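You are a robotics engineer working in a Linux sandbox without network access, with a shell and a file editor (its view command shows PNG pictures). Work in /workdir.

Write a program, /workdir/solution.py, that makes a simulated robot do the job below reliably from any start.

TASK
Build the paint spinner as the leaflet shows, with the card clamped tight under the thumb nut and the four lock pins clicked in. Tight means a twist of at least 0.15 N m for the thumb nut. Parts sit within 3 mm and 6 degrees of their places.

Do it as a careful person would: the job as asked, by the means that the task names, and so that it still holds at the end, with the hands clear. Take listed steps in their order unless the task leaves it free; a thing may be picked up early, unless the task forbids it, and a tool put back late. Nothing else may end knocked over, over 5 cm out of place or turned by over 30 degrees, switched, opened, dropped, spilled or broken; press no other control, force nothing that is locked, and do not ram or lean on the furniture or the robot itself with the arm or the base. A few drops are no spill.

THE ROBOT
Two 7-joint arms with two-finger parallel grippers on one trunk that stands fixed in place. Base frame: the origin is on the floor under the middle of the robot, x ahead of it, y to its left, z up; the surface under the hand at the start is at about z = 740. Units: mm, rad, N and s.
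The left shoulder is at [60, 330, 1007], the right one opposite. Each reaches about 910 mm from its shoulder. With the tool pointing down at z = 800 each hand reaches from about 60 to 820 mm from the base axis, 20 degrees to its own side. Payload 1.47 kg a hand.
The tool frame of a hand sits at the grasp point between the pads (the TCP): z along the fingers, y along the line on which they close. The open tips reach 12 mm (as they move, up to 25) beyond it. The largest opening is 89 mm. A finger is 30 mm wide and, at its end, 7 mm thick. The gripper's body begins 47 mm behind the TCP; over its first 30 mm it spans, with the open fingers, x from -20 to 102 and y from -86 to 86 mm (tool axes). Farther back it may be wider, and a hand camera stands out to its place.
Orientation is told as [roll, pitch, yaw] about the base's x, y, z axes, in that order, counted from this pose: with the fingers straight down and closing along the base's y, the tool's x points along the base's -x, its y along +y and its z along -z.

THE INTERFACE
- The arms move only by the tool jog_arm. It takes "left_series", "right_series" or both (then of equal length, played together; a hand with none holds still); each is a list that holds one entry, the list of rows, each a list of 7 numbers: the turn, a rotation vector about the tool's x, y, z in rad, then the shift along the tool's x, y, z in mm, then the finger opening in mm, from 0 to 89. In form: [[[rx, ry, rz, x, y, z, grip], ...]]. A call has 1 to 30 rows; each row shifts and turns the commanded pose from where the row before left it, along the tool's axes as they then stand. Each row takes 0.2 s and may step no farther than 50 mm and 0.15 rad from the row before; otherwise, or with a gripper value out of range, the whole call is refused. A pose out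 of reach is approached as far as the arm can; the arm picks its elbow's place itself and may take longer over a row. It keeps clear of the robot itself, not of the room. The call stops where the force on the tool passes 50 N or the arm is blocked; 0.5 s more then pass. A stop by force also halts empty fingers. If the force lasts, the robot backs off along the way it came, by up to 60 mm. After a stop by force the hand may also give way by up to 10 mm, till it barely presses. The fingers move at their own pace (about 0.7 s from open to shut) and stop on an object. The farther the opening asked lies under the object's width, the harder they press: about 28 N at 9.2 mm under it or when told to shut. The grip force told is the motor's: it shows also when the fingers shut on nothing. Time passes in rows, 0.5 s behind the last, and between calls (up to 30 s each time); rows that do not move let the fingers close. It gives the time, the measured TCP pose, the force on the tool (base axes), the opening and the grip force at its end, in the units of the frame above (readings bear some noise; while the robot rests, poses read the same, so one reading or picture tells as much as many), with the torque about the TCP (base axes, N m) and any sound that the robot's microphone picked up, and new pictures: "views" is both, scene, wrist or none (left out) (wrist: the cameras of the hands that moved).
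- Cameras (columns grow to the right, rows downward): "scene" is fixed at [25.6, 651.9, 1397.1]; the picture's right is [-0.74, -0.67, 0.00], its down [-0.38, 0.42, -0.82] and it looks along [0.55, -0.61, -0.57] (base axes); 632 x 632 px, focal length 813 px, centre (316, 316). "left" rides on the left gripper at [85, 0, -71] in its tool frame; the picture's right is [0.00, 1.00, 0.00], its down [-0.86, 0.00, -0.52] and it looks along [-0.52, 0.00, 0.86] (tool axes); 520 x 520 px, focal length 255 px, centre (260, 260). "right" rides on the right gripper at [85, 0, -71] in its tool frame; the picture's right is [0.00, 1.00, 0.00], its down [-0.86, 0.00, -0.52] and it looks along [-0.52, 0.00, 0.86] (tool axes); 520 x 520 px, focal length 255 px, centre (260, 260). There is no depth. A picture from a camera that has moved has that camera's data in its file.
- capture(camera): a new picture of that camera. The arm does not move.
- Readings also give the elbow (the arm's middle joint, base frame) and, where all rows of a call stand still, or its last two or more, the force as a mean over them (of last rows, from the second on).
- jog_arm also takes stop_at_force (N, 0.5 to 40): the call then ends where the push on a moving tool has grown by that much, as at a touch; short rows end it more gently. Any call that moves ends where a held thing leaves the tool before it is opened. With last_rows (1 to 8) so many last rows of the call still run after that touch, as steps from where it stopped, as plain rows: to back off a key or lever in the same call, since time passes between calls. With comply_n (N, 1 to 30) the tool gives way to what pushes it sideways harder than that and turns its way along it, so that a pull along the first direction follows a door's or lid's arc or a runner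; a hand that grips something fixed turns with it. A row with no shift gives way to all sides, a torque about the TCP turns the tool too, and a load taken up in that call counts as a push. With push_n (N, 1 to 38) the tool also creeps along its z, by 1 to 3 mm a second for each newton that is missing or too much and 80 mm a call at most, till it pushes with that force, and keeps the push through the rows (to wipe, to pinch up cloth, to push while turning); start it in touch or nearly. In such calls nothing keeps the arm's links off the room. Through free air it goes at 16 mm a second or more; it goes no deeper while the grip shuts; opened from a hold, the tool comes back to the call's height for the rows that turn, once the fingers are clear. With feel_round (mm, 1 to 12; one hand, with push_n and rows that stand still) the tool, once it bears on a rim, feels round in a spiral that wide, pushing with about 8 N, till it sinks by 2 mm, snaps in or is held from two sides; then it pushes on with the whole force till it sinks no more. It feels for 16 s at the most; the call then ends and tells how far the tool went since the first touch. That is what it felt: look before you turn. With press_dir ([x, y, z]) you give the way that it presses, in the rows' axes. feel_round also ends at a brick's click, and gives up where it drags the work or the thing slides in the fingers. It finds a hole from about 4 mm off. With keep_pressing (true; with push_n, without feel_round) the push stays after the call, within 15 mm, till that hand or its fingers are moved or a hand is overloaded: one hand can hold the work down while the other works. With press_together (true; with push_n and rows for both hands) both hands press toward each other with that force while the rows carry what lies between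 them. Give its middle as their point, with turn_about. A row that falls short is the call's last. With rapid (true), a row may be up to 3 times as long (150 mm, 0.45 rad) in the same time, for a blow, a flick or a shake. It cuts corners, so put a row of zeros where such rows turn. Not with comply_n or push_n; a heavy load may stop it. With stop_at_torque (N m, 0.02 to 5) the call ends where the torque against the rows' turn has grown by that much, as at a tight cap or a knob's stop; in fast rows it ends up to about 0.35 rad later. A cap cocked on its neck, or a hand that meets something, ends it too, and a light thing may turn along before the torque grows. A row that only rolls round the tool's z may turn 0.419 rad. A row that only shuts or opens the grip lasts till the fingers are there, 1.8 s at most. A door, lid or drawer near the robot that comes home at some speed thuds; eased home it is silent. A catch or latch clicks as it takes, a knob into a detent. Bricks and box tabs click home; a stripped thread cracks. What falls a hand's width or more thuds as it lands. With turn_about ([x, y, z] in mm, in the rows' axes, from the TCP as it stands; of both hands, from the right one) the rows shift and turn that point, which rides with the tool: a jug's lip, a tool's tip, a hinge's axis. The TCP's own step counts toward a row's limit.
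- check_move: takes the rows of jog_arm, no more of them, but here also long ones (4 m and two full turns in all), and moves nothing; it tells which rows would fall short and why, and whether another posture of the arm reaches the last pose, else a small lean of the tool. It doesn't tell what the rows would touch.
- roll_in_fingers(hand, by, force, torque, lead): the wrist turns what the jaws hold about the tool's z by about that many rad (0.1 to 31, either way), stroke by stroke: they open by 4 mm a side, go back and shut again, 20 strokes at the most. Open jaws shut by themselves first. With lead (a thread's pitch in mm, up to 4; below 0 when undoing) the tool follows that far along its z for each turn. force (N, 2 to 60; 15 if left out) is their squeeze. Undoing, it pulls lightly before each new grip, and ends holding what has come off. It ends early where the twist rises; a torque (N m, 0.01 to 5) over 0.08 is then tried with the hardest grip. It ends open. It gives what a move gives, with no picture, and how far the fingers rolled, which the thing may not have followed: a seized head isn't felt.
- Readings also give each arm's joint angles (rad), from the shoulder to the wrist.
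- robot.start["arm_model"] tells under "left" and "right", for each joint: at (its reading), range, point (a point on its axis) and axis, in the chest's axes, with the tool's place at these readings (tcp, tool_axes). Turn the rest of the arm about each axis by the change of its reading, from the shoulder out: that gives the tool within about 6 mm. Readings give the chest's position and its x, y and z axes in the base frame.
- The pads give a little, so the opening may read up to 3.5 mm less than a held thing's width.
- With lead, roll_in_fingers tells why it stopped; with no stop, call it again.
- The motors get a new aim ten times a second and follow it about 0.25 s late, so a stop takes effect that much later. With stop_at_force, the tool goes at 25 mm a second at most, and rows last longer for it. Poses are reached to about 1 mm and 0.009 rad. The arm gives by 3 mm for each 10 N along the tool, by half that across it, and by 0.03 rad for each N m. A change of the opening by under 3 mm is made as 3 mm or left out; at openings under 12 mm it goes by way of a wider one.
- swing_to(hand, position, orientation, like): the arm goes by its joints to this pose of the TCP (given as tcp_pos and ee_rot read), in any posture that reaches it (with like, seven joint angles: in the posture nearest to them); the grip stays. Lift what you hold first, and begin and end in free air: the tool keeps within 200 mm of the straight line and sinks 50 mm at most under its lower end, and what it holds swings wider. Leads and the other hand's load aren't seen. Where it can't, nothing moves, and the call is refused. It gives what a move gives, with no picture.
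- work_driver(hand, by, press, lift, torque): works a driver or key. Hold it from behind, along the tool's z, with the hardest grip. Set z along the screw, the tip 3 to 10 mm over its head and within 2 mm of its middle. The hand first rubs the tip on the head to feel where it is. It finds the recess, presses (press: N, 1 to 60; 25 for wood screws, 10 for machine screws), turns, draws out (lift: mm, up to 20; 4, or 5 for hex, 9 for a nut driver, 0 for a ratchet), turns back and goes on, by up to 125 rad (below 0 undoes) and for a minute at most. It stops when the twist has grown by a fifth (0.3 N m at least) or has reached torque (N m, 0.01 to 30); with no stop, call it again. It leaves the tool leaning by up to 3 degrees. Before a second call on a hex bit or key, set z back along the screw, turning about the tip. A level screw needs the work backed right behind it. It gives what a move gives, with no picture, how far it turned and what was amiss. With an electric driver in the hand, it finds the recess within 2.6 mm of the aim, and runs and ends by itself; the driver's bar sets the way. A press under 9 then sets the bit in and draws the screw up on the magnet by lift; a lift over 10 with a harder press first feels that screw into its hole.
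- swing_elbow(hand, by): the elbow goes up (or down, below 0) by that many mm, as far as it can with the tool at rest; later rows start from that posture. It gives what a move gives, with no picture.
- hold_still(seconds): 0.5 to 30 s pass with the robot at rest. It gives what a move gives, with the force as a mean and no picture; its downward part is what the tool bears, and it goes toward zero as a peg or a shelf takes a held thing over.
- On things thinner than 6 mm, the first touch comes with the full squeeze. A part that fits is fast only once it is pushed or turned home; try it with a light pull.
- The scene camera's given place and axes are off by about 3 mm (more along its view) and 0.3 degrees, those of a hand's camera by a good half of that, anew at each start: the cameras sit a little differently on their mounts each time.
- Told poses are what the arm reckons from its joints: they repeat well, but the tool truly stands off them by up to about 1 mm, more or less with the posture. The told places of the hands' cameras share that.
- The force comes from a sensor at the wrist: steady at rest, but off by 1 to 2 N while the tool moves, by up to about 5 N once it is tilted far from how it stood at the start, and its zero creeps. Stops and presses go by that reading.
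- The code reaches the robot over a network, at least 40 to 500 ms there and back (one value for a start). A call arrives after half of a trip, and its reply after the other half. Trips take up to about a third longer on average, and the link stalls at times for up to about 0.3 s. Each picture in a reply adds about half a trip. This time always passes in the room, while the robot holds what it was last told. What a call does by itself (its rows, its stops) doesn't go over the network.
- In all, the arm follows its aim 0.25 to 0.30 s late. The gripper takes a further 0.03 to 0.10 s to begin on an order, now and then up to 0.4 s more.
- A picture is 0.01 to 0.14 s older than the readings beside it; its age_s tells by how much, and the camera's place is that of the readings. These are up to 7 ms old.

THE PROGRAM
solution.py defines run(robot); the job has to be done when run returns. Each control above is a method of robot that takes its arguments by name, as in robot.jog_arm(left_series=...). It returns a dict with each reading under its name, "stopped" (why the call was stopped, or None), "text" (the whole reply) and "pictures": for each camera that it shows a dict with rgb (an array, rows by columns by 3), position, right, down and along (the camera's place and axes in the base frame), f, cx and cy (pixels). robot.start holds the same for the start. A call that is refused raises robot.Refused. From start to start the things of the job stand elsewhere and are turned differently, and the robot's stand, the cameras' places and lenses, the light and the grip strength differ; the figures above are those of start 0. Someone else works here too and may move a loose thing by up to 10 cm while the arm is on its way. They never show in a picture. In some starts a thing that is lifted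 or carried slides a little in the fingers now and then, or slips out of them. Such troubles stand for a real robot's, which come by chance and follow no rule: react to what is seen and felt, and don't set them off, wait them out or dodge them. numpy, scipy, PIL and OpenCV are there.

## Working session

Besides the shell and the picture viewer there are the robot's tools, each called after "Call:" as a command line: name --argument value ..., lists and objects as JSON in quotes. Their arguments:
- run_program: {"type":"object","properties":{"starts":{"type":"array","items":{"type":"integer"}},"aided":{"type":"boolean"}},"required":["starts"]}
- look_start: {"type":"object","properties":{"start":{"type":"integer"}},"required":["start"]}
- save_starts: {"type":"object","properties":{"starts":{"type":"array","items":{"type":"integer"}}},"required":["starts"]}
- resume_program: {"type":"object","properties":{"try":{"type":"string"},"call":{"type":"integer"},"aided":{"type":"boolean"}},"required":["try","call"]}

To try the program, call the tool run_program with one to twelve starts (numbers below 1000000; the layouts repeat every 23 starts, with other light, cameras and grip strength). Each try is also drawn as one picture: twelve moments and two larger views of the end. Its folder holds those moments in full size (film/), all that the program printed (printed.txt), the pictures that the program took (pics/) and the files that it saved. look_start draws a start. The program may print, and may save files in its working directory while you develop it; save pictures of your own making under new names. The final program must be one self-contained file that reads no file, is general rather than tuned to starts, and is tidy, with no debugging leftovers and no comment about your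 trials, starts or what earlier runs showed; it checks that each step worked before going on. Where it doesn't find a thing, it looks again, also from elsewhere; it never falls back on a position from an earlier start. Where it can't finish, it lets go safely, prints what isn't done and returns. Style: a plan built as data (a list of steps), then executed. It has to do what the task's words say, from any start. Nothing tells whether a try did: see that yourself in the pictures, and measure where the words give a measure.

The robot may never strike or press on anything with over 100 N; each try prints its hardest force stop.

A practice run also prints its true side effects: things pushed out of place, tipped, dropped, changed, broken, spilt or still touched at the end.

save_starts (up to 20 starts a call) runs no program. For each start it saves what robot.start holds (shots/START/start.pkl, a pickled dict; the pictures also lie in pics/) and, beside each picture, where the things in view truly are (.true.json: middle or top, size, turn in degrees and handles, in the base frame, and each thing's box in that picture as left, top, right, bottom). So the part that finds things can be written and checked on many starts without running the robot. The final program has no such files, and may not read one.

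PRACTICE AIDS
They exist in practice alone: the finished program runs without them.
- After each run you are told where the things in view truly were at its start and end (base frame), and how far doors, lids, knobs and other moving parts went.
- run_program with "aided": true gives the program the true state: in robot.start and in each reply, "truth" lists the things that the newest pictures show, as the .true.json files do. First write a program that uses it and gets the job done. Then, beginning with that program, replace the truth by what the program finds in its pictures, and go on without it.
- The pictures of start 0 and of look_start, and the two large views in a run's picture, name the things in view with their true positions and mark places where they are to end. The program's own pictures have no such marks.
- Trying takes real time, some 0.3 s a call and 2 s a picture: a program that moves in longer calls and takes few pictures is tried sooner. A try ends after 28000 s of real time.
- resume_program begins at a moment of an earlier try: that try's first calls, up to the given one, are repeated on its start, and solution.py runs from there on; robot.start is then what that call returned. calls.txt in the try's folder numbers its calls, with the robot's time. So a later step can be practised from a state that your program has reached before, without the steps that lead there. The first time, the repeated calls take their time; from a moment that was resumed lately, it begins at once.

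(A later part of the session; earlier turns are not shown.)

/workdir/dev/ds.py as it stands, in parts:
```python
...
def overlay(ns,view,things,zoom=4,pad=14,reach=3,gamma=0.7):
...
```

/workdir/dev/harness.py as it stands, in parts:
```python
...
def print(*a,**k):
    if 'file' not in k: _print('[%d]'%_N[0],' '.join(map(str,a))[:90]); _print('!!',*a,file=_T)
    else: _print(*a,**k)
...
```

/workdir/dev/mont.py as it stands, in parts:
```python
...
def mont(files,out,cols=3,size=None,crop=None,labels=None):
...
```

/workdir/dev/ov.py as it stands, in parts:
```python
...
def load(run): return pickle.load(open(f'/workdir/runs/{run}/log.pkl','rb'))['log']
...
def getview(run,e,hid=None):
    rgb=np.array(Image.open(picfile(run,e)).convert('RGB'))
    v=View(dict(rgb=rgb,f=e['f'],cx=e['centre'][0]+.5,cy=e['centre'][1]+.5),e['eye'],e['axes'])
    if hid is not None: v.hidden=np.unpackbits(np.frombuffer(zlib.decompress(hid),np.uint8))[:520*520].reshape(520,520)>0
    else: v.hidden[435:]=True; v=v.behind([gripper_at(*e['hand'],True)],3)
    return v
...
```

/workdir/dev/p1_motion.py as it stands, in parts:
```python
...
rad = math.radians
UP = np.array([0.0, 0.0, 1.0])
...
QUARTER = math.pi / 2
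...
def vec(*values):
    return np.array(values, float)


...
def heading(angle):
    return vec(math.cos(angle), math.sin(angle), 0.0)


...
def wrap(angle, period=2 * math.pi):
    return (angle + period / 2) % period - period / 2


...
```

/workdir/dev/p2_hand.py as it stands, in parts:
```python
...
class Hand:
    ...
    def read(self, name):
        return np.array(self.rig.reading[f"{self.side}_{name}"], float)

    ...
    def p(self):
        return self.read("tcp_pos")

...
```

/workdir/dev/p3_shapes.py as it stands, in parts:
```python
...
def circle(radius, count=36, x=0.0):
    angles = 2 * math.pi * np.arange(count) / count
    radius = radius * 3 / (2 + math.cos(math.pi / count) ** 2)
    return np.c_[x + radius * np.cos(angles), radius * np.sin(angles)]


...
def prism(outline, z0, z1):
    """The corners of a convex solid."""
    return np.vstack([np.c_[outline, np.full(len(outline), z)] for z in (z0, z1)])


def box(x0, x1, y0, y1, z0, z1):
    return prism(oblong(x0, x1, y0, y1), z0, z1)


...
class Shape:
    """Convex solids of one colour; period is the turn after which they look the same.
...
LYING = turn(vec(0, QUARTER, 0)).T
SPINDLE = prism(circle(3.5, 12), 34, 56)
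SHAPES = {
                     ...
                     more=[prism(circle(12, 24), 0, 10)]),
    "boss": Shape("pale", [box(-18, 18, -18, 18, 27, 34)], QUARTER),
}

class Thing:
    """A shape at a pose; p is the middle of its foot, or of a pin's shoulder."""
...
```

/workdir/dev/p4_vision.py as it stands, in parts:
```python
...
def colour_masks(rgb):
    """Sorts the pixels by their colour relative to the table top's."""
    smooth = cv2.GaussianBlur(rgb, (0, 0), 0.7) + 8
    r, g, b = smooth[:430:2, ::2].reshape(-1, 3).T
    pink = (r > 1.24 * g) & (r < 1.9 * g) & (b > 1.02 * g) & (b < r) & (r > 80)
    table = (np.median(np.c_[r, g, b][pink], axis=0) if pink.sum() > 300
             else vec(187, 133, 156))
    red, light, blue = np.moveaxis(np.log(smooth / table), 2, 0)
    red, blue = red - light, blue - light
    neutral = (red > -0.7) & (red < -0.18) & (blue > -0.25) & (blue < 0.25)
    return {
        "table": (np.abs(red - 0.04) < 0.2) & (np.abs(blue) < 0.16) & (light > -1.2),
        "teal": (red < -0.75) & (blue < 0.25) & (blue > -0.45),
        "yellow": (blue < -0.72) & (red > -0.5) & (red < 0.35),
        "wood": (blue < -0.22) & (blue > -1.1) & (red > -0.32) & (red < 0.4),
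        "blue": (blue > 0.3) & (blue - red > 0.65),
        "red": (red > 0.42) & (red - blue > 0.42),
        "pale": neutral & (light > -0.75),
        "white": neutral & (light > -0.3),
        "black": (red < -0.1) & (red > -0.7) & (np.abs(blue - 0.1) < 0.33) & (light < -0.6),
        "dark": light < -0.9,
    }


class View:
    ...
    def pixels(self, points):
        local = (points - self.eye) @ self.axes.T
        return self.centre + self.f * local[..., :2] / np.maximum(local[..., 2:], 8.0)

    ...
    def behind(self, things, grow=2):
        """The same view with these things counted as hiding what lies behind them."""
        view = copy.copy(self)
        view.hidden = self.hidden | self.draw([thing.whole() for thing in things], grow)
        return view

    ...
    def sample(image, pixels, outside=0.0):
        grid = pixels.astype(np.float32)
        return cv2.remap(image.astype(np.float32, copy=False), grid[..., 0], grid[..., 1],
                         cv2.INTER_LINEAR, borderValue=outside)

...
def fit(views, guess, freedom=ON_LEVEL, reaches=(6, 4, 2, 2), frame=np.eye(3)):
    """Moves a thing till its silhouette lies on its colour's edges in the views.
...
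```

View /workdir/tmp/a.png

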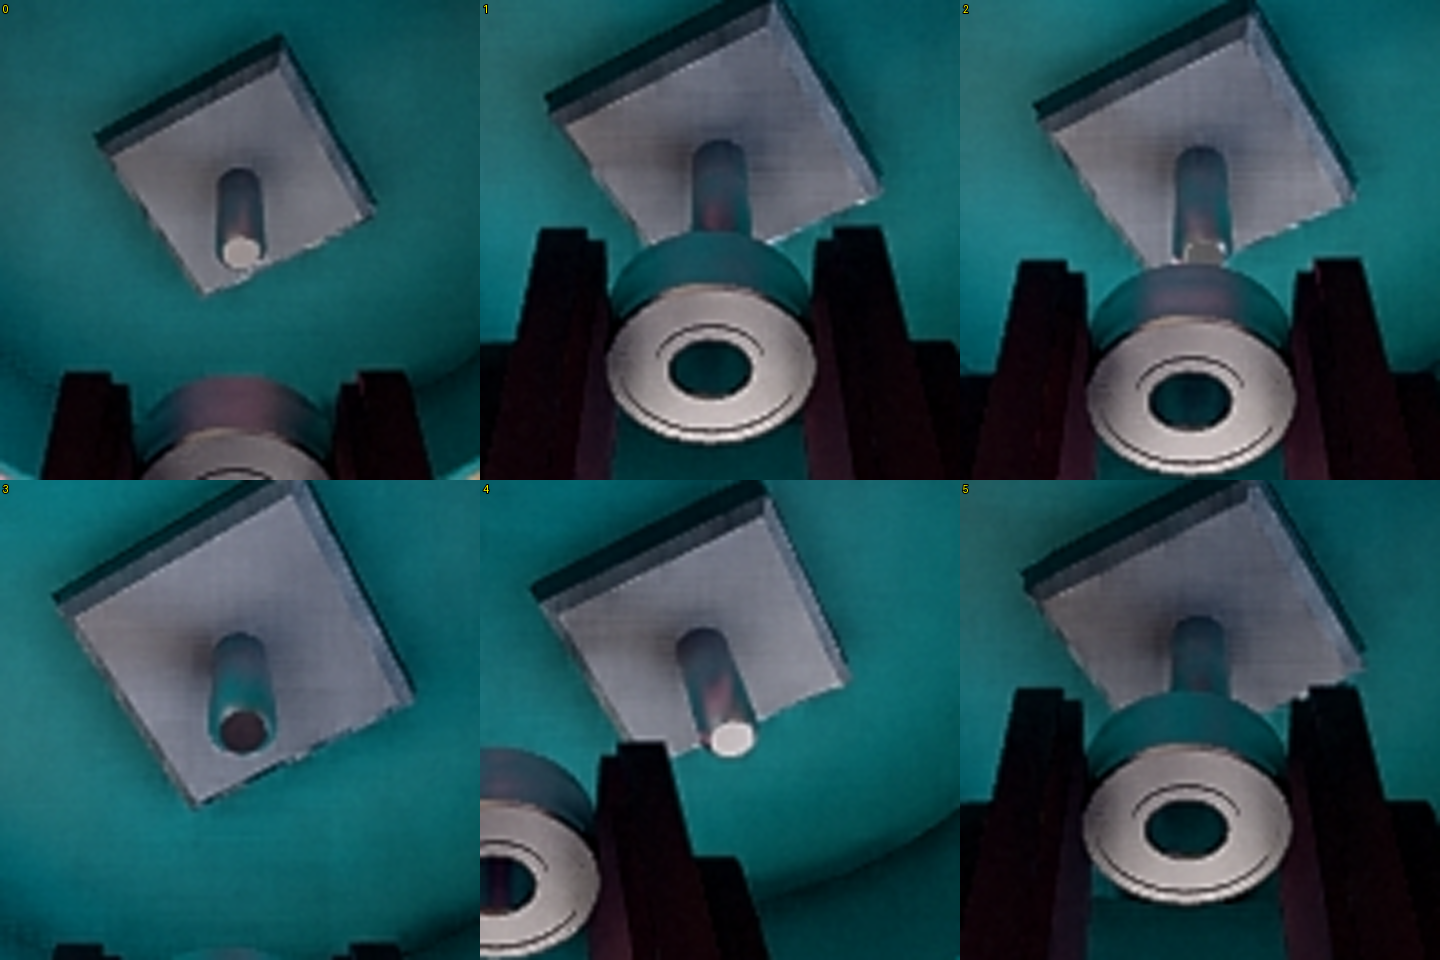

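```bash
cd /workdir && cat dev/ds.py dev/mont.py && cat > tmp/z.py <<'E'
import sys; sys.path.insert(0,'/workdir/dev')
from ov import *
from scipy.optimize import minimize
np.set_printoptions(precision=2,suppress=True)
run='022_start13'; L=load(run)
V=[getview(run,L[k]) for k in (1,3,4,5)]
def strength(v,P,T):
    g=cv2.GaussianBlur(np.log(v.rgb+15),(0,0),0.6); a=v.pixels(P); t=v.pixels(P+0.1*T)-a; t/=np.linalg.norm(t,axis=1)[:,None]; n=t[:,::-1]*(1,-1)
    f=lambda q: cv2.remap(g,q[None,:,0].astype(np.float32),q[None,:,1].astype(np.float32),cv2.INTER_CUBIC)[0]
    return np.linalg.norm(f(a+0.7*n)-f(a-0.7*n),axis=1)*(v.sample(v.hidden,a[None],1.0)[0]<.3)
def sq(c,yaw,half,z,v,near=None):
    P=[];T=[]
    for k in range(4):
        n=heading(yaw+k*QUARTER); t=np.cross(UP,n)
        if near is not None and (n@(v.eye-c)>20)!=near: continue
        for s in np.linspace(-.85,.85,25): P.append(c+n*half+t*s*half+z*UP); T.append(t)
    return np.array(P),np.array(T)
def circ(c,r,z):
    a=np.linspace(0,6.28,40); return c+np.c_[r*np.cos(a),r*np.sin(a),a*0+z],np.c_[-np.sin(a),np.cos(a),0*a]
yaw=rad(0.0)
for v in V:
    best=max(((np.sqrt(strength(v,*sq(vec(x,y,740),yaw,h,34,v))).mean(),x,y,h) for x in np.arange(638,641,.2) for y in np.arange(-.6,2.5,.2) for h in np.arange(14.5,18.1,.25)))
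    c=vec(best[1],best[2],740)
    b2=max(((np.sqrt(strength(v,*circ(vec(x,y,740),r,56))).mean(),x,y,r) for x in np.arange(637,642,.2) for y in np.arange(-1.6,3.5,.2) for r in np.arange(2.4,3.5,.2)))
    b3=max(((np.sqrt(strength(v,*sq(c,yaw,18,z,v,True))).mean(),z) for z in np.arange(29.5,33,.2)))
    print(np.array(best),np.array(b2),np.array(b3),v.eye-c)
E
python3 tmp/z.py
```

```text
import pickle,glob,sys,os
import numpy as np
np.set_printoptions(precision=2,suppress=True,linewidth=170)
NAMES={'spinner base':'base','drip tub':'tub','thrust bearing':'bearing','spinner platter':'platter','spin card':'card','thumb nut':'nut','splash collar':'collar','lock pin':'pin','pin holder':'pin holder','platter rest':'platter rest','card rest':'card rest'}
def logs(pat='016_start*'):
    for d in sorted(glob.glob('/workdir/runs/'+pat),key=lambda s:(s.split('_')[0],int(s.split('start')[-1]))):
        yield os.path.basename(d),pickle.load(open(d+'/log.pkl','rb'))
def src(*parts):
    ns={}
    for p in parts: exec(compile(open(f'/workdir/dev/{p}.py').read(),p,'exec'),ns)
    return ns
def overlay(ns,view,things,zoom=4,pad=14,reach=3,gamma=0.7):
    cv2=ns['cv2']; uv=np.vstack([view.pixels(t.corners()) for t in things]); n=len(view.rgb)
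    x0,y0=np.clip(uv.min(0)-pad,0,n-20).astype(int); x1,y1=np.clip(uv.max(0)+pad,20,n).astype(int)
    if zoom>20: zoom=zoom/max(x1-x0,y1-y0)
    im=view.rgb.copy(); im[view.hidden]=im[view.hidden]*0.75+(0,0,40); im=(255*(np.clip(im[y0:y1,x0:x1],0,255)/255)**gamma).astype(np.uint8)
    im=cv2.resize(im,None,fx=zoom,fy=zoom,interpolation=cv2.INTER_CUBIC)
    for t in things:
        P,N=view.outline(t)
        if not len(P): continue
        m=view.edges(P,N,t.shape.colour,reach); a=view.pixels(P)
        for p,nn,d in zip(a,N,m):
            q=((p+0.5-(x0,y0))*zoom-0.5)
            cv2.circle(im,tuple(np.round(q).astype(int)),1,(255,0,0) if np.isnan(d) else (0,255,0),-1)
            if not np.isnan(d): cv2.line(im,tuple(np.round(q).astype(int)),tuple(np.round(q+nn*d*zoom*3).astype(int)),(0,0,0),1)
    return im
import sys
from PIL import Image, ImageDraw
def mont(files,out,cols=3,size=None,crop=None,labels=None):
    ims=[]
    for f in files:
        im=Image.open(f).convert('RGB') if isinstance(f,str) else Image.fromarray(f)
        if crop: im=im.crop(crop)
        if size: im=im.resize((size,int(size*im.size[1]/im.size[0])),Image.LANCZOS)
        ims.append(im)
    w=max(i.size[0] for i in ims); h=max(i.size[1] for i in ims)
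    rows=(len(ims)+cols-1)//cols
    W=Image.new('RGB',(w*min(cols,len(ims)),h*rows))
    for i,im in enumerate(ims):
        W.paste(im,((i%cols)*w,(i//cols)*h))
        t=labels[i] if labels else (files[i].split('/')[-1] if isinstance(files[i],str) else str(i))
        ImageDraw.Draw(W).text(((i%cols)*w+3,(i//cols)*h+3),t,fill=(255,255,0),stroke_width=1,stroke_fill=(0,0,0))
    W.save(out)
if __name__=='__main__':
    mont(sys.argv[3:],'/workdir/tmp/a.png',int(sys.argv[1]),int(sys.argv[2]) or None)
[  0.86 640.4    0.    17.75] [  0.79 639.4    0.6    2.8 ] [ 0.87 32.9 ] [ 70.6  -37.38 192.78]
[  0.84 640.6    0.    17.75] [  0.58 640.4   -0.     2.8 ] [ 0.82 32.9 ] [ 71.6  -37.38 164.48]
[  0.88 640.     0.4   18.  ] [  0.89 639.     0.8    2.8 ] [ 1.04 32.9 ] [ 45.4  -22.68 164.18]
[  0.73 640.6    0.4   17.75] [  0.99 639.     0.4    3.  ] [ 0.55 32.9 ] [ 85.2  -11.78 164.08]
```

```bash
cd /workdir && cat > tmp/z2.py <<'E'
exec(open('tmp/z.py').read().split('for v in V:')[0])
for v in V:
    c=vec(639.3,0.5,740)
    print(v.eye-c)
    for k in range(4):
        n=heading(yaw+k*QUARTER); t=np.cross(UP,n); hs=np.arange(13,26,.1); S=[]
        for h in hs:
            P=np.array([c+n*h+t*s+34*UP for s in np.linspace(-12,12,25)]); S.append(np.median(strength(v,P,np.tile(t,(25,1)))))
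        S=np.array(S); pk=[i for i in range(1,len(S)-1) if S[i]>=S[i-1] and S[i]>S[i+1] and S[i]>.12]
        print('   side',k,'tan %.2f'%((n@(v.eye-c)-17)/(v.eye[2]-774)),[(round(hs[i],1),round(S[i],2)) for i in pk])
E
python3 tmp/z2.py | sed 's/np.float[0-9]*//g'
```

```text
[ 71.7  -37.88 192.78]
   side 0 tan 0.34 [((16.3), (0.78)), ((19.0), (1.0)), ((21.4), (0.74))]
   side 1 tan -0.35 [((16.5), (0.56)), ((17.5), (0.4)), ((17.9), (0.39))]
   side 2 tan -0.56 [((16.7), (0.63))]
   side 3 tan 0.13 [((16.0), (0.33)), ((18.3), (1.08)), ((19.6), (0.52))]
[ 72.9  -37.88 164.48]
   side 0 tan 0.43 [((16.2), (0.74)), ((19.1), (1.04)), ((21.9), (0.74))]
   side 1 tan -0.42 [((16.5), (0.44)), ((16.8), (0.46)), ((17.1), (0.46)), ((17.6), (0.45))]
   side 2 tan -0.69 [((15.7), (0.27)), ((16.5), (0.57))]
   side 3 tan 0.16 [((18.3), (1.27)), ((19.8), (0.5))]
[ 46.1  -22.78 164.18]
   side 0 tan 0.22 [((16.2), (0.74)), ((18.7), (1.05)), ((20.5), (0.6))]
   side 1 tan -0.31 [((16.4), (0.48)), ((18.0), (0.42))]
   side 2 tan -0.48 [((16.2), (0.55)), ((16.7), (0.56)), ((16.9), (0.54)), ((17.3), (0.54)), ((17.5), (0.52))]
   side 3 tan 0.04 [((15.9), (0.18)), ((18.1), (1.32)), ((19.0), (0.44))]
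[ 86.5  -11.88 164.08]
   side 0 tan 0.53 [((16.1), (0.85)), ((19.1), (1.04)), ((22.5), (0.62))]
   side 1 tan -0.22 [((16.0), (0.34)), ((16.9), (0.21)), ((17.1), (0.24)), ((18.0), (0.31))]
   side 2 tan -0.80 [((15.6), (0.23)), ((16.3), (0.48)), ((16.6), (0.58)), ((17.0), (0.44))]
   side 3 tan -0.04 [((16.0), (0.27)), ((17.9), (0.91))]
```

```bash
cd /workdir && python3 - <<'E'
import re
s=open('dev/p3_shapes.py').read()
s=s.replace('''    "boss": Shape("pale", [box(-18, 18, -18, 18, 27, 34)], QUARTER),
''','''    "boss": Shape("grey", [np.vstack([box(-18, 18, -18, 18, 32, 32), box(-16, 16, -16, 16, 34, 34)])],
                  QUARTER),
''').replace("SPINDLE = prism(circle(3.5, 12), 34, 56)","SPINDLE = prism(circle(4, 12), 34, 56)")
open('dev/p3_shapes.py','w').write(s)
s=open('dev/p4_vision.py').read()
s=s.replace('''        "pale": neutral''','''        "grey": neutral,
        "pale": neutral''')
open('dev/p4_vision.py','w').write(s)
E
cat > tmp/z3.py <<'E'
exec(open('tmp/z.py').read().split('for v in V:')[0])
ims=[]
for run in ('019_start0','019_start3','019_start8','019_start13'):
    L=load(run)
    for k,e in enumerate(L):
        tubs=[f for f in e['fits'] if f[0][0]=='tub' and f[3] in('follow_spinner','confirm')]
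        kinds=[f[0][0] for f in e['fits']]
        tr={t['name']:t for t in e['truth']}
        if not tubs or 'spinner base' not in tr or tr.get('thrust bearing',{'centre':[0,0,0]})['centre'][2] in range(770,790) or set(kinds)&{'nut','card'} : continue
        if len(ims)>=12: break
        v=getview(run,e,tubs[-1][2]); tub=un(tubs[-1][0])
        g=Thing('boss',vec(*tub.p[:2],740),tub.rot); sp=Thing('s',g.p,shape=Shape('pale',[SPINDLE]))
        v2=v.behind([sp],3); b=fit([v2],g,(3,3,0,0,0,0.05),(5,3,2,2))
        def sc(x,y):
            c=vec(x,y,740); return np.sqrt(np.r_[strength(v,*sq(c,b.yaw,16,34,v)),strength(v,*sq(c,b.yaw,18,32,v)),strength(v,*circ(c,2.9,56))]).mean()
        best=max((sc(x,y),x,y) for x in b.p[0]+np.arange(-1.2,1.3,.15) for y in b.p[1]+np.arange(-1.2,1.3,.15))
        print(run,k,e['side'],'boss',b.p[:2],'q%.2f'%b.quality,'grad-boss',np.array(best[1:])-b.p[:2],'tub-boss',(tub.p-b.p)[:2],'dyaw %.1f'%math.degrees(wrap(tub.yaw-b.yaw,QUARTER)),'true',tr['spinner base']['centre'][:2],'eye',(v.eye-b.p).round())
        ims.append(overlay(ns,v2,[b],300,pad=8))
mont(ims,'/workdir/tmp/a.png',4)
E
python3 tmp/z3.py
```

```text
019_start0 11 left boss [599.13  80.15] q0.97 grad-boss [-0.15 -0.15] tub-boss [0.29 0.28] dyaw 0.9 true [600.0, 80.0] eye [ 85.  67. 179.]
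019_start0 13 right boss [600.8   79.73] q0.88 grad-boss [-0.15  0.  ] tub-boss [-0.03  0.29] dyaw 0.8 true [600.0, 80.0] eye [ 57.  64. 199.]
019_start3 11 left boss [559.3   51.18] q0.94 grad-boss [-0.15 -0.15] tub-boss [-0.22  0.16] dyaw -0.7 true [560.0, 52.0] eye [ 85.  65. 180.]
019_start3 13 left boss [559.22  51.09] q0.74 grad-boss [ 0.15 -0.15] tub-boss [-0.15  0.24] dyaw -1.1 true [560.0, 52.0] eye [ 75. -42. 202.]
019_start8 10 left boss [639.86   0.79] q0.95 grad-boss [-0.15 -0.15] tub-boss [-0.12  0.75] dyaw 0.1 true [641.0, 2.0] eye [ 83.  67. 174.]
019_start8 12 left boss [639.91   1.02] q0.90 grad-boss [-0.15  0.15] tub-boss [-0.13  0.43] dyaw -0.2 true [641.0, 2.0] eye [ 72. -40. 198.]
019_start13 17 left boss [639.34   0.34] q0.94 grad-boss [-0.15 -0.15] tub-boss [-0.02  0.29] dyaw 0.3 true [639.0, 1.0] eye [ 81.  68. 176.]
019_start13 19 left boss [639.57   0.56] q0.89 grad-boss [0.   0.15] tub-boss [-0.01  0.26] dyaw -0.1 true [639.0, 1.0] eye [ 59. -55. 192.]
```

View /workdir/tmp/a.png

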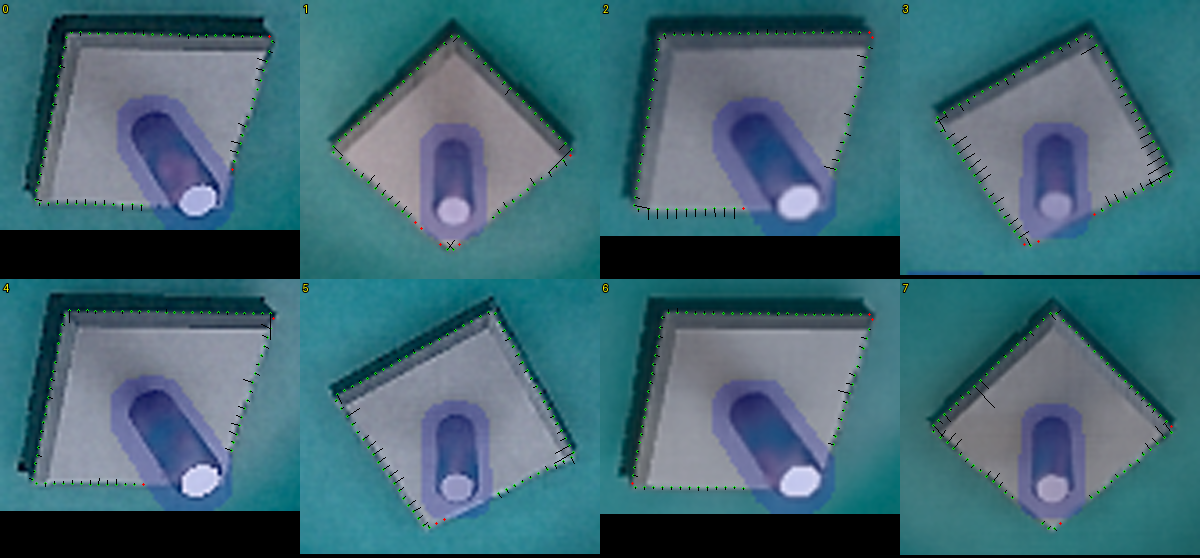

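```bash
cd /workdir && grep -n "check_load tub" runs/019_start*/trace.txt | cut -c1-160; grep -B1 "check_load tub" runs/019_start{0,3,8}/trace.txt | grep look | cut -c1-60;  python3 dev/ov.py 019_start0 2 640 9:0 10:0 019_start3/10:0 019_start8/9:0
```

```text
runs/019_start0/trace.txt:84:     fit check_load tub p[602.89 -48.66 819.73] moved [ 0.57  0.11 -0.14] turned 0.1 tilt 0.3 q0.42 err [-0.  -0.7 -0.3] tilt0 dyaw
runs/019_start0/trace.txt:89:     fit check_load tub p[598.88  80.95 782.25] moved [-0.02  0.06 -0.15] turned 0.0 tilt 0.1 q0.45 err [-0.1 -1.   0.2] tilt0 dyaw
runs/019_start13/trace.txt:91:     fit check_load tub p[ 640.41 -127.41  818.39] moved [-0.28  0.01 -1.01] turned 0.1 tilt 0.1 q0.24 err [-0.6 -0.4 -0.6] tilt0 
runs/019_start13/trace.txt:96:     fit check_load tub p[638.76   2.12 781.11] moved [-0.42  0.04 -1.39] turned 0.2 tilt 0.1 q0.22 err [-1.3 -0.9 -0.9] tilt0 dya
runs/019_start13/trace.txt:194:     fit check_load tub p[709.25 263.45 771.43] moved [ 0.07  0.05 -0.37] turned 0.1 tilt 0.5 q0.23 err [ 0.1 -0.6 -0.6] tilt0 dy
runs/019_start13/trace.txt:225:     fit check_load tub p[ 640.07 -126.75  818.53] moved [-0.02  0.11 -0.15] turned 0.1 tilt 0.2 q0.38 err [ 0.1 -0.8  0.5] tilt0
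runs/019_start13/trace.txt:230:     fit check_load tub p[638.41   1.98 781.36] moved [0.34 0.06 0.36] turned 0.1 tilt 0.3 q0.45 err [ 0.5 -1.1  0.4] tilt0 dyaw 
runs/019_start3/trace.txt:92:     fit check_load tub p[558.97 -79.35 819.41] moved [-0.68  0.1  -0.99] turned 0.1 tilt 0.2 q0.31 err [-1.1 -1.3 -0.6] tilt0 dyaw
runs/019_start3/trace.txt:98:     fit check_load tub p[557.63  50.86 781.69] moved [-0.58  0.11 -1.31] turned 0.1 tilt 0.1 q0.31 err [-0.4 -2.1 -1.3] tilt0 dyaw
runs/019_start8/trace.txt:92:     fit check_load tub p[ 640.62 -126.88  819.76] moved [-0.34 -0.06  0.48] turned 0.2 tilt 0.2 q0.41 err [-0.4 -0.9  0.8] tilt0 d
runs/019_start8/trace.txt:98:     fit check_load tub p[639.41   2.15 782.36] moved [-0.01 -0.07 -0.3 ] turned 0.2 tilt 0.2 q0.40 err [-0.6 -0.9  0.4] tilt1 dyaw
runs/019_start0/trace.txt-  look #9 call 66 left q[ 0.5   0.
runs/019_start0/trace.txt-  look #10 call 70 left q[0.33 0.4
runs/019_start3/trace.txt-  look #9 call 74 left q[ 0.89  0.
runs/019_start3/trace.txt-  look #10 call 79 left q[ 0.8   0
runs/019_start8/trace.txt-  look #8 call 75 left q[ 0.53  0.
runs/019_start8/trace.txt-  look #9 call 80 left q[ 0.33  0.
```

View /workdir/tmp/a.png

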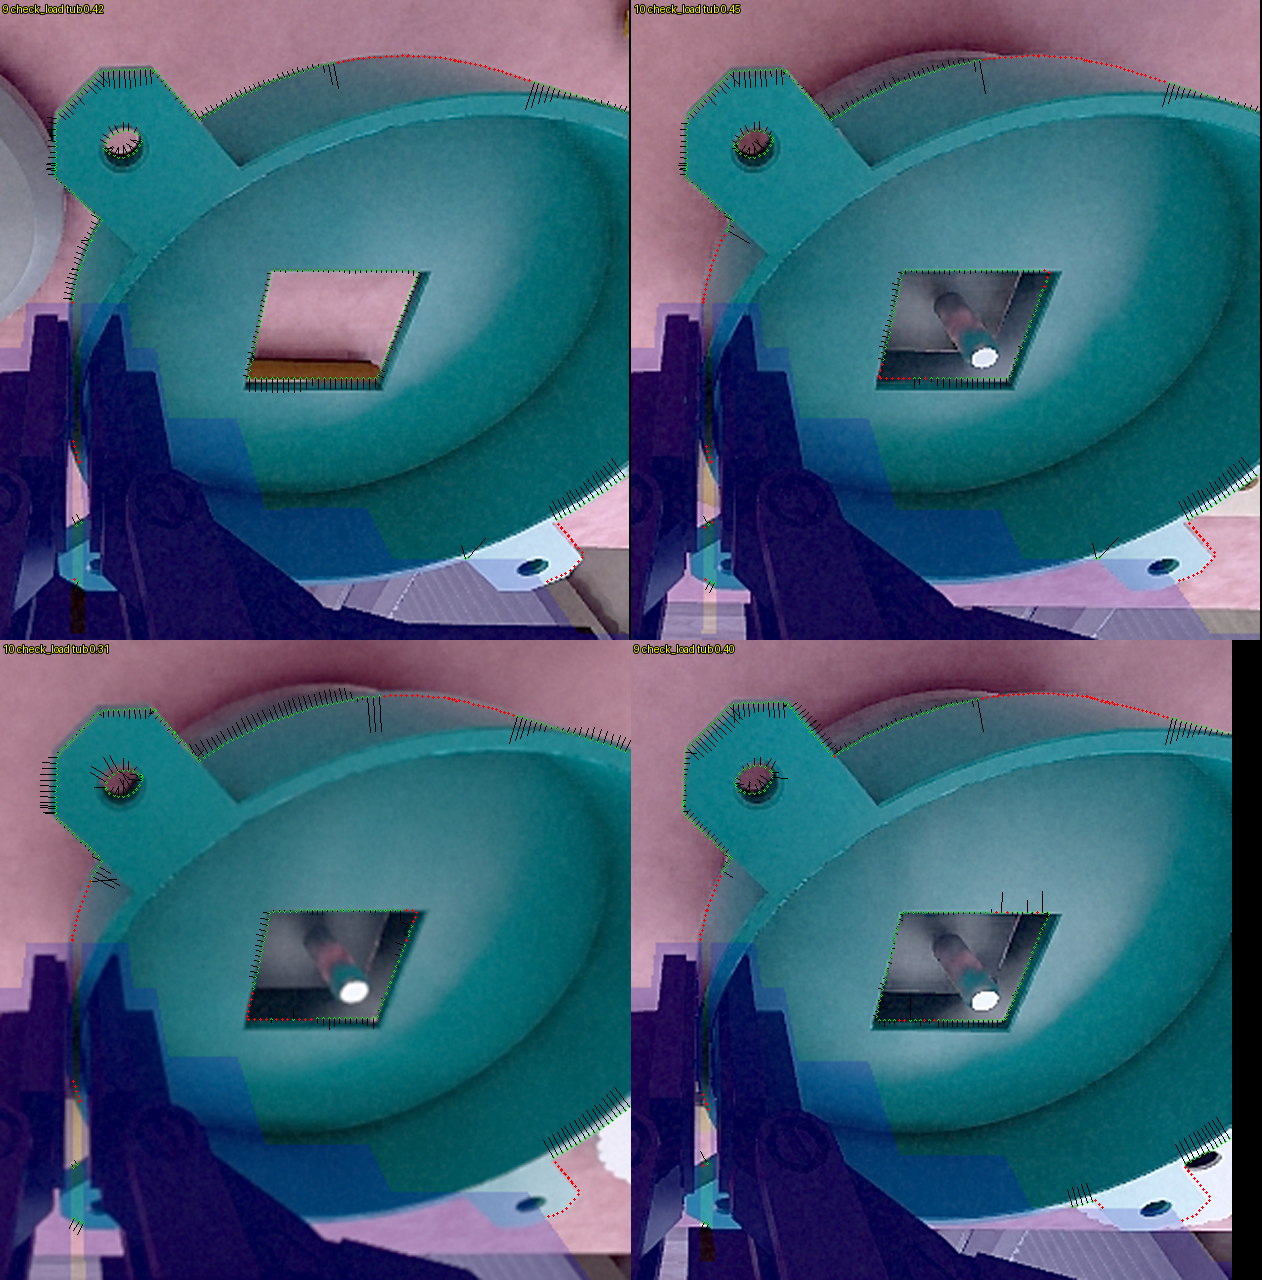

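```bash
cd /workdir && cat dev/e12.py dev/e13.py dev/e14.py | cut -c1-260; for r in 013 014 015; do echo == $r; tail -n 32 runs/${r}_start0/printed.txt | cut -c1-190; done
```

```text
def run(robot):
    g=Rig(robot); L,R=g.hands['left'],g.hands['right']
    g.snap('left'); g.snap('scene'); W=g.C('splash collar'); 
    t=min(g.known['lock pin'],key=lambda t:length(np.array(t['centre'][:2])-(499,202))); c=np.array(t['centre']); yaw=rad(t['yaw']); u=heading(yaw)
    L.set_grip(22); rot=tool_axes(yaw+math.pi); p=c+17*u; p[2]=742+25
    L.settle(p+25*UP,rot); g.snap('left','pre'); L.move(p,pace=8); L.settle(p,rot); g.snap('left','around'); L.set_grip(0); st(L,'pin grip'); g.snap('left','gripped')
    L.shift(40*UP); g.snap('left','held'); g.show('lock pin')
    H=vec(480,0,930); u=vec(0,1,-1)/2**.5
    ra=tool_axes(rad(-90),rad(45)); pa=H+u*28-ra[:,2]*20   # H = top face of the head
    rb=tool_axes(0,rad(45),rad(90)); pb=H+u*(9-25)+5*rb[:,0]
    travel(L,pa,ra,900); L.settle(pa,ra); st(L,'offer')
    R.set_grip(28); travel(R,pb-40*u,rb,900); R.settle(pb-25*u,rb); st(R,'near'); g.snap('left','near'); g.snap('right','near'); g.snap('scene','near'); g.show('lock pin')
    R.move(pb,pace=5,stop_at_force=4); R.settle(pb,rb); g.snap('left','around'); g.snap('right','around2'); R.set_grip(0); st(R,'take'); st(L); g.snap('right','taken')
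    L.set_grip(16); L.shift(-30*ra[:,2]); g.snap('right','own'); g.snap('left','own'); g.show('lock pin')
    travel(L,vec(450,330,930),tool_axes(0),930)
    az=rad(-135+0.5); hole=W+80*heading(az); rot=tool_axes(az); p=hole+5*heading(az); p[2]=797+3+13+25
    travel(R,p+20*UP,rot,890); g.snap('right','high'); R.settle(p,rot); g.snap('right','hover'); g.show('lock pin','splash collar'); st(R,'hover')
    g.save()
def run(robot):
    g=Rig(robot); L,R=g.hands['left'],g.hands['right']
    for h,s in ((L,1),(R,-1)):
        travel(h,vec(470,s*260,1020),tool_axes(0,rad(12)),1020)
    for h,s in ((L,1),(R,-1)):
        g.snap(h.side,'near')
        h.move(vec(660,s*220,1020),tool_axes(0,rad(28))); g.snap(h.side,'far')
        h.move(vec(450,s*330,960),tool_axes(0))
    print(g.known.keys()); print(g.known.get('spinner leaflet'))
    rng=np.random.default_rng(int(L.p[0]*100))
    todo=[(n,0) for n in ('spinner base','drip tub','thrust bearing','spinner platter','spin card','thumb nut','splash collar')]+[('lock pin',0),('lock pin',2)]
    for h in (L,R):
        h.set_grip(50)
        for n,i in todo:
            if n not in g.known or i>=len(g.known[n]): continue
            c=g.C(n,i)
            if (c[1]>0)!=(h is L): continue
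            az=bearing_of(c-h.chain.shoulder); far=length((c-h.chain.shoulder)[:2])
            lean=max(0,(far-660)/220); rot=tool_axes(az+rng.uniform(-1.5,1.5),lean,az)
            tip=vec(c[0],c[1],815); p=tip-rot[:,2]*24
            travel(h,p,rot,870); g.snap(h.side,n)
        travel(h,vec(450,330 if h is L else -330,900),tool_axes(0),900)
    g.save()
def run(robot):
    g=Rig(robot); L,R=g.hands['left'],g.hands['right']
    for h,s in ((L,1),(R,-1)):
        travel(h,vec(450,s*330,1000),tool_axes(0,rad(30)),1000); h.rest(); g.snap(h.side,'fingers')
    todo=[('drip tub',0),('splash collar',0)]
    if abs(g.C('spinner base')[0]-596)<2: todo+=[(n,0) for n in ('spinner base','thrust bearing','spinner platter','spin card','thumb nut','platter rest','pin holder')]+[('lock pin',3)]
    for k,(n,i) in enumerate(todo):
        c=g.C(n,i); h=L if c[1]>0 else R
        for j,a in enumerate((-140,-70,0,70,140)):
            if k>1 and j%2: continue
            p=vec(c[0],c[1],g.T(n,i)['foot_top_z'][1]+(45 if j%2==0 else 110) if k<2 else max(795,g.T(n,i)['foot_top_z'][1]+25))
            if j==0: travel(h,p+30*UP,tool_axes(rad(a)),880)
            h.move(p,tool_axes(rad(a))); h.rest(1.0); g.snap(h.side,n)
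        travel(h,vec(450,330 if h is L else -330,900),tool_axes(0),900)
    g.save()
== 013
 left p [620.4  60.  831. ] aim [620.4  60.  831. ] w 31.6 F [-0.3 -0.6 -0.5] T [ 0.06  0.03 -0.01] q [-0.02  0.77  0.64  1.49 -0.5   1.06 -2.48] t 374.1
 right p [619.8  -5.6 814. ] aim [619.8  -5.6 814. ] w 0.0 F [ 0.2 -0.4  0.1] T [ 0.11 -0.01 -0.05] q [ 0.43  0.87 -0.3   1.65  1.71  1.4  -0.88] t 374.1
 left p [620.3  60.1 831. ] aim [620.61  60.   831.  ] w 32.4 F [ 0.2 -0.1  0.2] T [0.01 0.03 0.  ] q [ 0.39  0.66  0.08  1.51 -0.07  0.98  0.27] t 381.9
 left p [620.6  59.8 831.2] aim [620.61  60.   827.  ] w 32.4 F [-2.7  1.3  6.6] T [0.08 0.12 0.  ] q [ 0.39  0.66  0.08  1.51 -0.08  0.98  0.27] t 384.4
   [jog_arm 386.1] stopped in row 6 (right hand): the force on the tool changed by as much as was asked; the commanded pose now lies on the row's line, as far along as the tool got
hold [-3.1 -2.1  7.8]
 left p [620.6  59.9 831.3] aim [620.61  60.   827.  ] w 32.4 F [ 1.6 -0.2  0. ] T [0.28 0.01 0.1 ] q [ 0.39  0.66  0.08  1.5  -0.08  0.99  0.28] t 388.8
0 yaw 164.0 T [ 0.28 -0.05  0.1 ] F [ 1.3 -0.3 -0.1] R [-2.8 -1.9  7.8] w 32.4 [(71.0, 1), (175.0, 1), (-56.0, 1), (0.0, 0)]
1 yaw 160.8 T [ 0.22 -0.07  0.13] F [ 1.4 -0.9 -0.3] R [-3.1 -2.1  7.4] w 32.4 [(68.0, 1), (175.0, 1), (-56.0, 1), (0.0, 0)]
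2 yaw 157.1 T [ 0.23 -0.1   0.14] F [ 1.4 -1.  -0.3] R [-3.1 -1.8  7.3] w 32.4 [(64.0, 2), (174.0, 2), (-57.0, 2), (0.0, 0)]
3 yaw 153.8 T [ 0.28 -0.08  0.15] F [ 1.2 -1.  -0.4] R [-3.9 -1.2  6.9] w 32.4 [(61.0, 2), (172.0, 2), (-59.0, 2), (0.0, 0)]
4 yaw 150.4 T [ 0.24 -0.09  0.17] F [ 1.1 -1.1 -0.1] R [-4.  -1.1  6.7] w 32.4 [(58.0, 2), (171.0, 2), (-60.0, 2), (0.0, 0)]
5 yaw 146.8 T [ 0.2  -0.04  0.19] F [ 0.9 -1.5 -0.4] R [-4.1 -1.2  6.3] w 32.4 [(54.0, 3), (169.0, 3), (-61.0, 3), (0.0, 0)]
6 yaw 143.2 T [ 0.14 -0.14  0.19] F [ 2.5 -2.1 -0.4] R [-4.3 -1.1  6.4] w 32.4 [(51.0, 3), (167.0, 3), (-63.0, 3), (0.0, 0)]
7 yaw 139.8 T [ 0.09 -0.1   0.19] F [ 2.1 -1.8  0.2] R [-4.2 -1.   6.3] w 32.4 [(48.0, 3), (165.0, 3), (-66.0, 3), (0.0, 0)]
8 yaw 136.4 T [ 0.14 -0.08  0.15] F [ 2.  -2.2  0.6] R [-3.2 -0.5  5.8] w 32.4 [(44.0, 3), (161.0, 3), (-69.0, 3), (0.0, 0)]
9 yaw 133.1 T [ 0.14 -0.12  0.19] F [ 2.3 -2.8  0.3] R [-4.3 -0.8  6. ] w 32.4 [(41.0, 4), (158.0, 4), (-72.0, 4), (0.0, 0)]
10 yaw 129.4 T [ 0.12 -0.12  0.19] F [ 2.3 -2.4  0.3] R [-4.1 -1.1  5.8] w 32.4 [(38.0, 4), (156.0, 4), (-74.0, 4), (0.0, 0)]
11 yaw 126.0 T [ 0.08 -0.13  0.16] F [ 2.3 -2.4  0.5] R [-3.7 -1.1  5.3] w 32.4 [(35.0, 5), (154.0, 5), (-76.0, 5), (0.0, 0)]
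12 yaw 122.8 T [ 0.06 -0.12  0.17] F [ 1.9 -2.4  0.5] R [-3.8 -1.2  5.5] w 32.4 [(31.0, 4), (151.0, 4), (-79.0, 4), (0.0, 0)]
13 yaw 119.2 T [ 0.03 -0.06  0.14] F [ 1.4 -2.4  0.3] R [-3.1 -0.9  5.2] w 32.4 [(28.0, 5), (147.0, 5), (-83.0, 5), (0.0, 0)]
  T thumb nut [620.0, 61.0, 810.0] yaw 29.0 tilt 0 [802.0, 817.0]
  T spinner platter [620.0, 61.0, 801.0] yaw 148.0 tilt 0 [784.0, 818.0]
  T spin card [621.0, 62.0, 802.0] yaw -82.0 tilt 0 [801.0, 802.0]
  T spinner base [620.0, 61.0, 768.0] yaw 0.0 tilt 0 [740.0, 796.0]
== 014
 left p [620.6  59.4 890.6] aim [620.6  59.4 890.6] w 39.2 F [ 0.4  0.  -0.4] T [0.01 0.05 0.01] q [ 0.26  0.61  0.26  1.44 -0.17  1.13 -0.52] t 419.5
 right p [620.2 -55.3 837.1] aim [620.2 -55.3 837.1] w 0.0 F [-0.4 -0.1 -0.7] T [ 0.1  -0.01 -0.07] q [ 0.36  0.8  -0.33  1.7   1.64  1.46 -0.88] t 419.5
  T splash collar [743.0, -207.0, 759.0] yaw -75.0 tilt 0 [740.0, 779.0]
  T drip tub [620.0, 61.0, 777.0] yaw 0.0 tilt 0 [762.0, 792.0]
  T spinner base [620.0, 61.0, 768.0] yaw 0.0 tilt 0 [740.0, 796.0]
collar grip right p [ 681.3 -223.1  785.4] aim [ 681.66 -223.44  785.5 ] w 5.2 F [-0.7  0.6  0.4] T [-0.08 -0.12  0.  ] q [ 0.47  0.8  -0.4   1.48  0.35  0.94 -1.86] t 442.7
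  T splash collar [743.0, -206.0, 760.0] yaw -75.0 tilt 0 [740.0, 779.0]
lifted right p [ 680.9 -223.6  815.5] aim [ 681.66 -223.44  815.5 ] w 5.2 F [-0.5  0.1 -0.2] T [-0.02 -0.03  0.  ] q [ 0.47  0.75 -0.41  1.46  0.33  1.   -1.84] t 444.8
  T splash collar [742.0, -207.0, 789.0] yaw -75.0 tilt 0 [770.0, 809.0]
off [ 0.41 63.45 26.18]
  T splash collar [619.0, 61.0, 847.0] yaw -89.0 tilt 0 [828.0, 867.0]
  T drip tub [620.0, 61.0, 777.0] yaw 0.0 tilt 0 [762.0, 792.0]
  T splash collar [620.0, 61.0, 815.0] yaw -89.0 tilt 1 [794.0, 835.0]
  T drip tub [620.0, 61.0, 777.0] yaw 0.0 tilt 0 [762.0, 792.0]
   [jog_arm 457.3] stopped in row 12 (right hand): the force on the tool changed by as much as was asked; the commanded pose now lies on the row's line, as far along as the tool got
down right p [557.2  60.8 832.3] aim [557.2  60.8 832.3] w 5.2 F [-1.   0.3  0.6] T [-0.02 -0.18 -0.01] q [ 0.95  0.73 -0.39  1.45  0.31  1.03 -1.08] t 457.3
  T splash collar [621.0, 61.0, 807.0] yaw -89.0 tilt 0 [787.0, 826.0]
  T drip tub [621.0, 61.0, 777.0] yaw 0.0 tilt 0 [762.0, 792.0]
  T splash collar [621.0, 61.0, 806.0] yaw -89.0 tilt 0 [787.0, 826.0]
  T drip tub [621.0, 61.0, 777.0] yaw 0.0 tilt 0 [762.0, 792.0]
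  T spinner base [620.0, 61.0, 768.0] yaw 0.0 tilt 0 [740.0, 796.0]
  T lock pin [804.0, 14.0, 747.0] yaw -4.0 tilt 90 [740.0, 754.0]
  T lock pin [611.0, -310.0, 747.0] yaw 108.0 tilt 90 [740.0, 754.0]
  T lock pin [499.0, 202.0, 747.0] yaw -105.0 tilt 90 [740.0, 754.0]
== 015
pin grip left p [494.6 185.5 766.3] aim [494.88 186.24 766.37] w 0.0 F [-0.2 -0.4 -0.2] T [ 0.07 -0.04  0.  ] q [ 0.3   0.32  0.02  2.29 -0.01  0.53  1.64] t 480.9
  T lock pin [597.0, -41.0, 747.0] yaw 59.0 tilt 90 [740.0, 754.0]
  T lock pin [804.0, 14.0, 747.0] yaw -4.0 tilt 90 [740.0, 754.0]
  T lock pin [611.0, -310.0, 747.0] yaw 108.0 tilt 90 [740.0, 754.0]
  T lock pin [477.0, 297.0, 747.0] yaw -179.0 tilt 90 [738.0, 756.0]
offer left p [479.5  34.4 923.7] aim [480.28  34.95 923.4 ] w 0.0 F [ 0.4 -0.5 -0.3] T [ 0.05  0.02 -0.07] q [ 0.29  0.07  0.1   2.25  1.09  0.82 -1.97] t 494.1
near right p [485.2 -29.2 958.9] aim [485.   -28.99 958.99] w 28.0 F [-0.4 -0.2  0. ] T [ 0.01 -0.03 -0.04] q [ 1.16  0.05 -0.79  2.19  1.06  0.9  -0.32] t 498.9
  T lock pin [597.0, -41.0, 747.0] yaw 59.0 tilt 90 [740.0, 754.0]
  T lock pin [804.0, 14.0, 747.0] yaw -4.0 tilt 90 [740.0, 754.0]
  T lock pin [611.0, -310.0, 747.0] yaw 108.0 tilt 90 [740.0, 754.0]
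  T lock pin [477.0, 297.0, 747.0] yaw -179.0 tilt 90 [738.0, 756.0]
take right p [485.1 -11.4 940.7] aim [485.   -11.31 941.31] w 0.0 F [-0.5 -0.1 -0.1] T [ 0.01 -0.05 -0.06] q [ 1.27  0.13 -0.88  2.18  1.16  0.9  -0.37] t 503.1
 left p [479.6  34.3 923.9] aim [480.28  34.95 923.4 ] w 0.0 F [-0.1 -0.2 -0.3] T [ 0.   -0.03 -0.01] q [ 0.29  0.07  0.1   2.25  1.09  0.82 -1.97] t 503.1
  T lock pin [597.0, -41.0, 747.0] yaw 59.0 tilt 90 [740.0, 754.0]
  T lock pin [804.0, 14.0, 747.0] yaw -4.0 tilt 90 [740.0, 754.0]
  T lock pin [611.0, -310.0, 747.0] yaw 108.0 tilt 90 [740.0, 754.0]
  T lock pin [477.0, 297.0, 747.0] yaw -179.0 tilt 90 [738.0, 756.0]
  T lock pin [597.0, -41.0, 747.0] yaw 59.0 tilt 90 [740.0, 754.0]
  T lock pin [804.0, 14.0, 747.0] yaw -4.0 tilt 90 [740.0, 754.0]
  T lock pin [611.0, -310.0, 747.0] yaw 108.0 tilt 90 [740.0, 754.0]
  T lock pin [477.0, 297.0, 747.0] yaw -179.0 tilt 90 [738.0, 756.0]
  T splash collar [621.0, 61.0, 806.0] yaw -89.0 tilt 0 [787.0, 826.0]
hover right p [561.5   0.1 838.2] aim [561.31   0.47 837.58] w 0.0 F [-1.1  0.5  0.2] T [-0.07 -0.17  0.  ] q [ 1.37  0.91 -1.09  1.59  0.86  1.18  2.44] t 520.3
```

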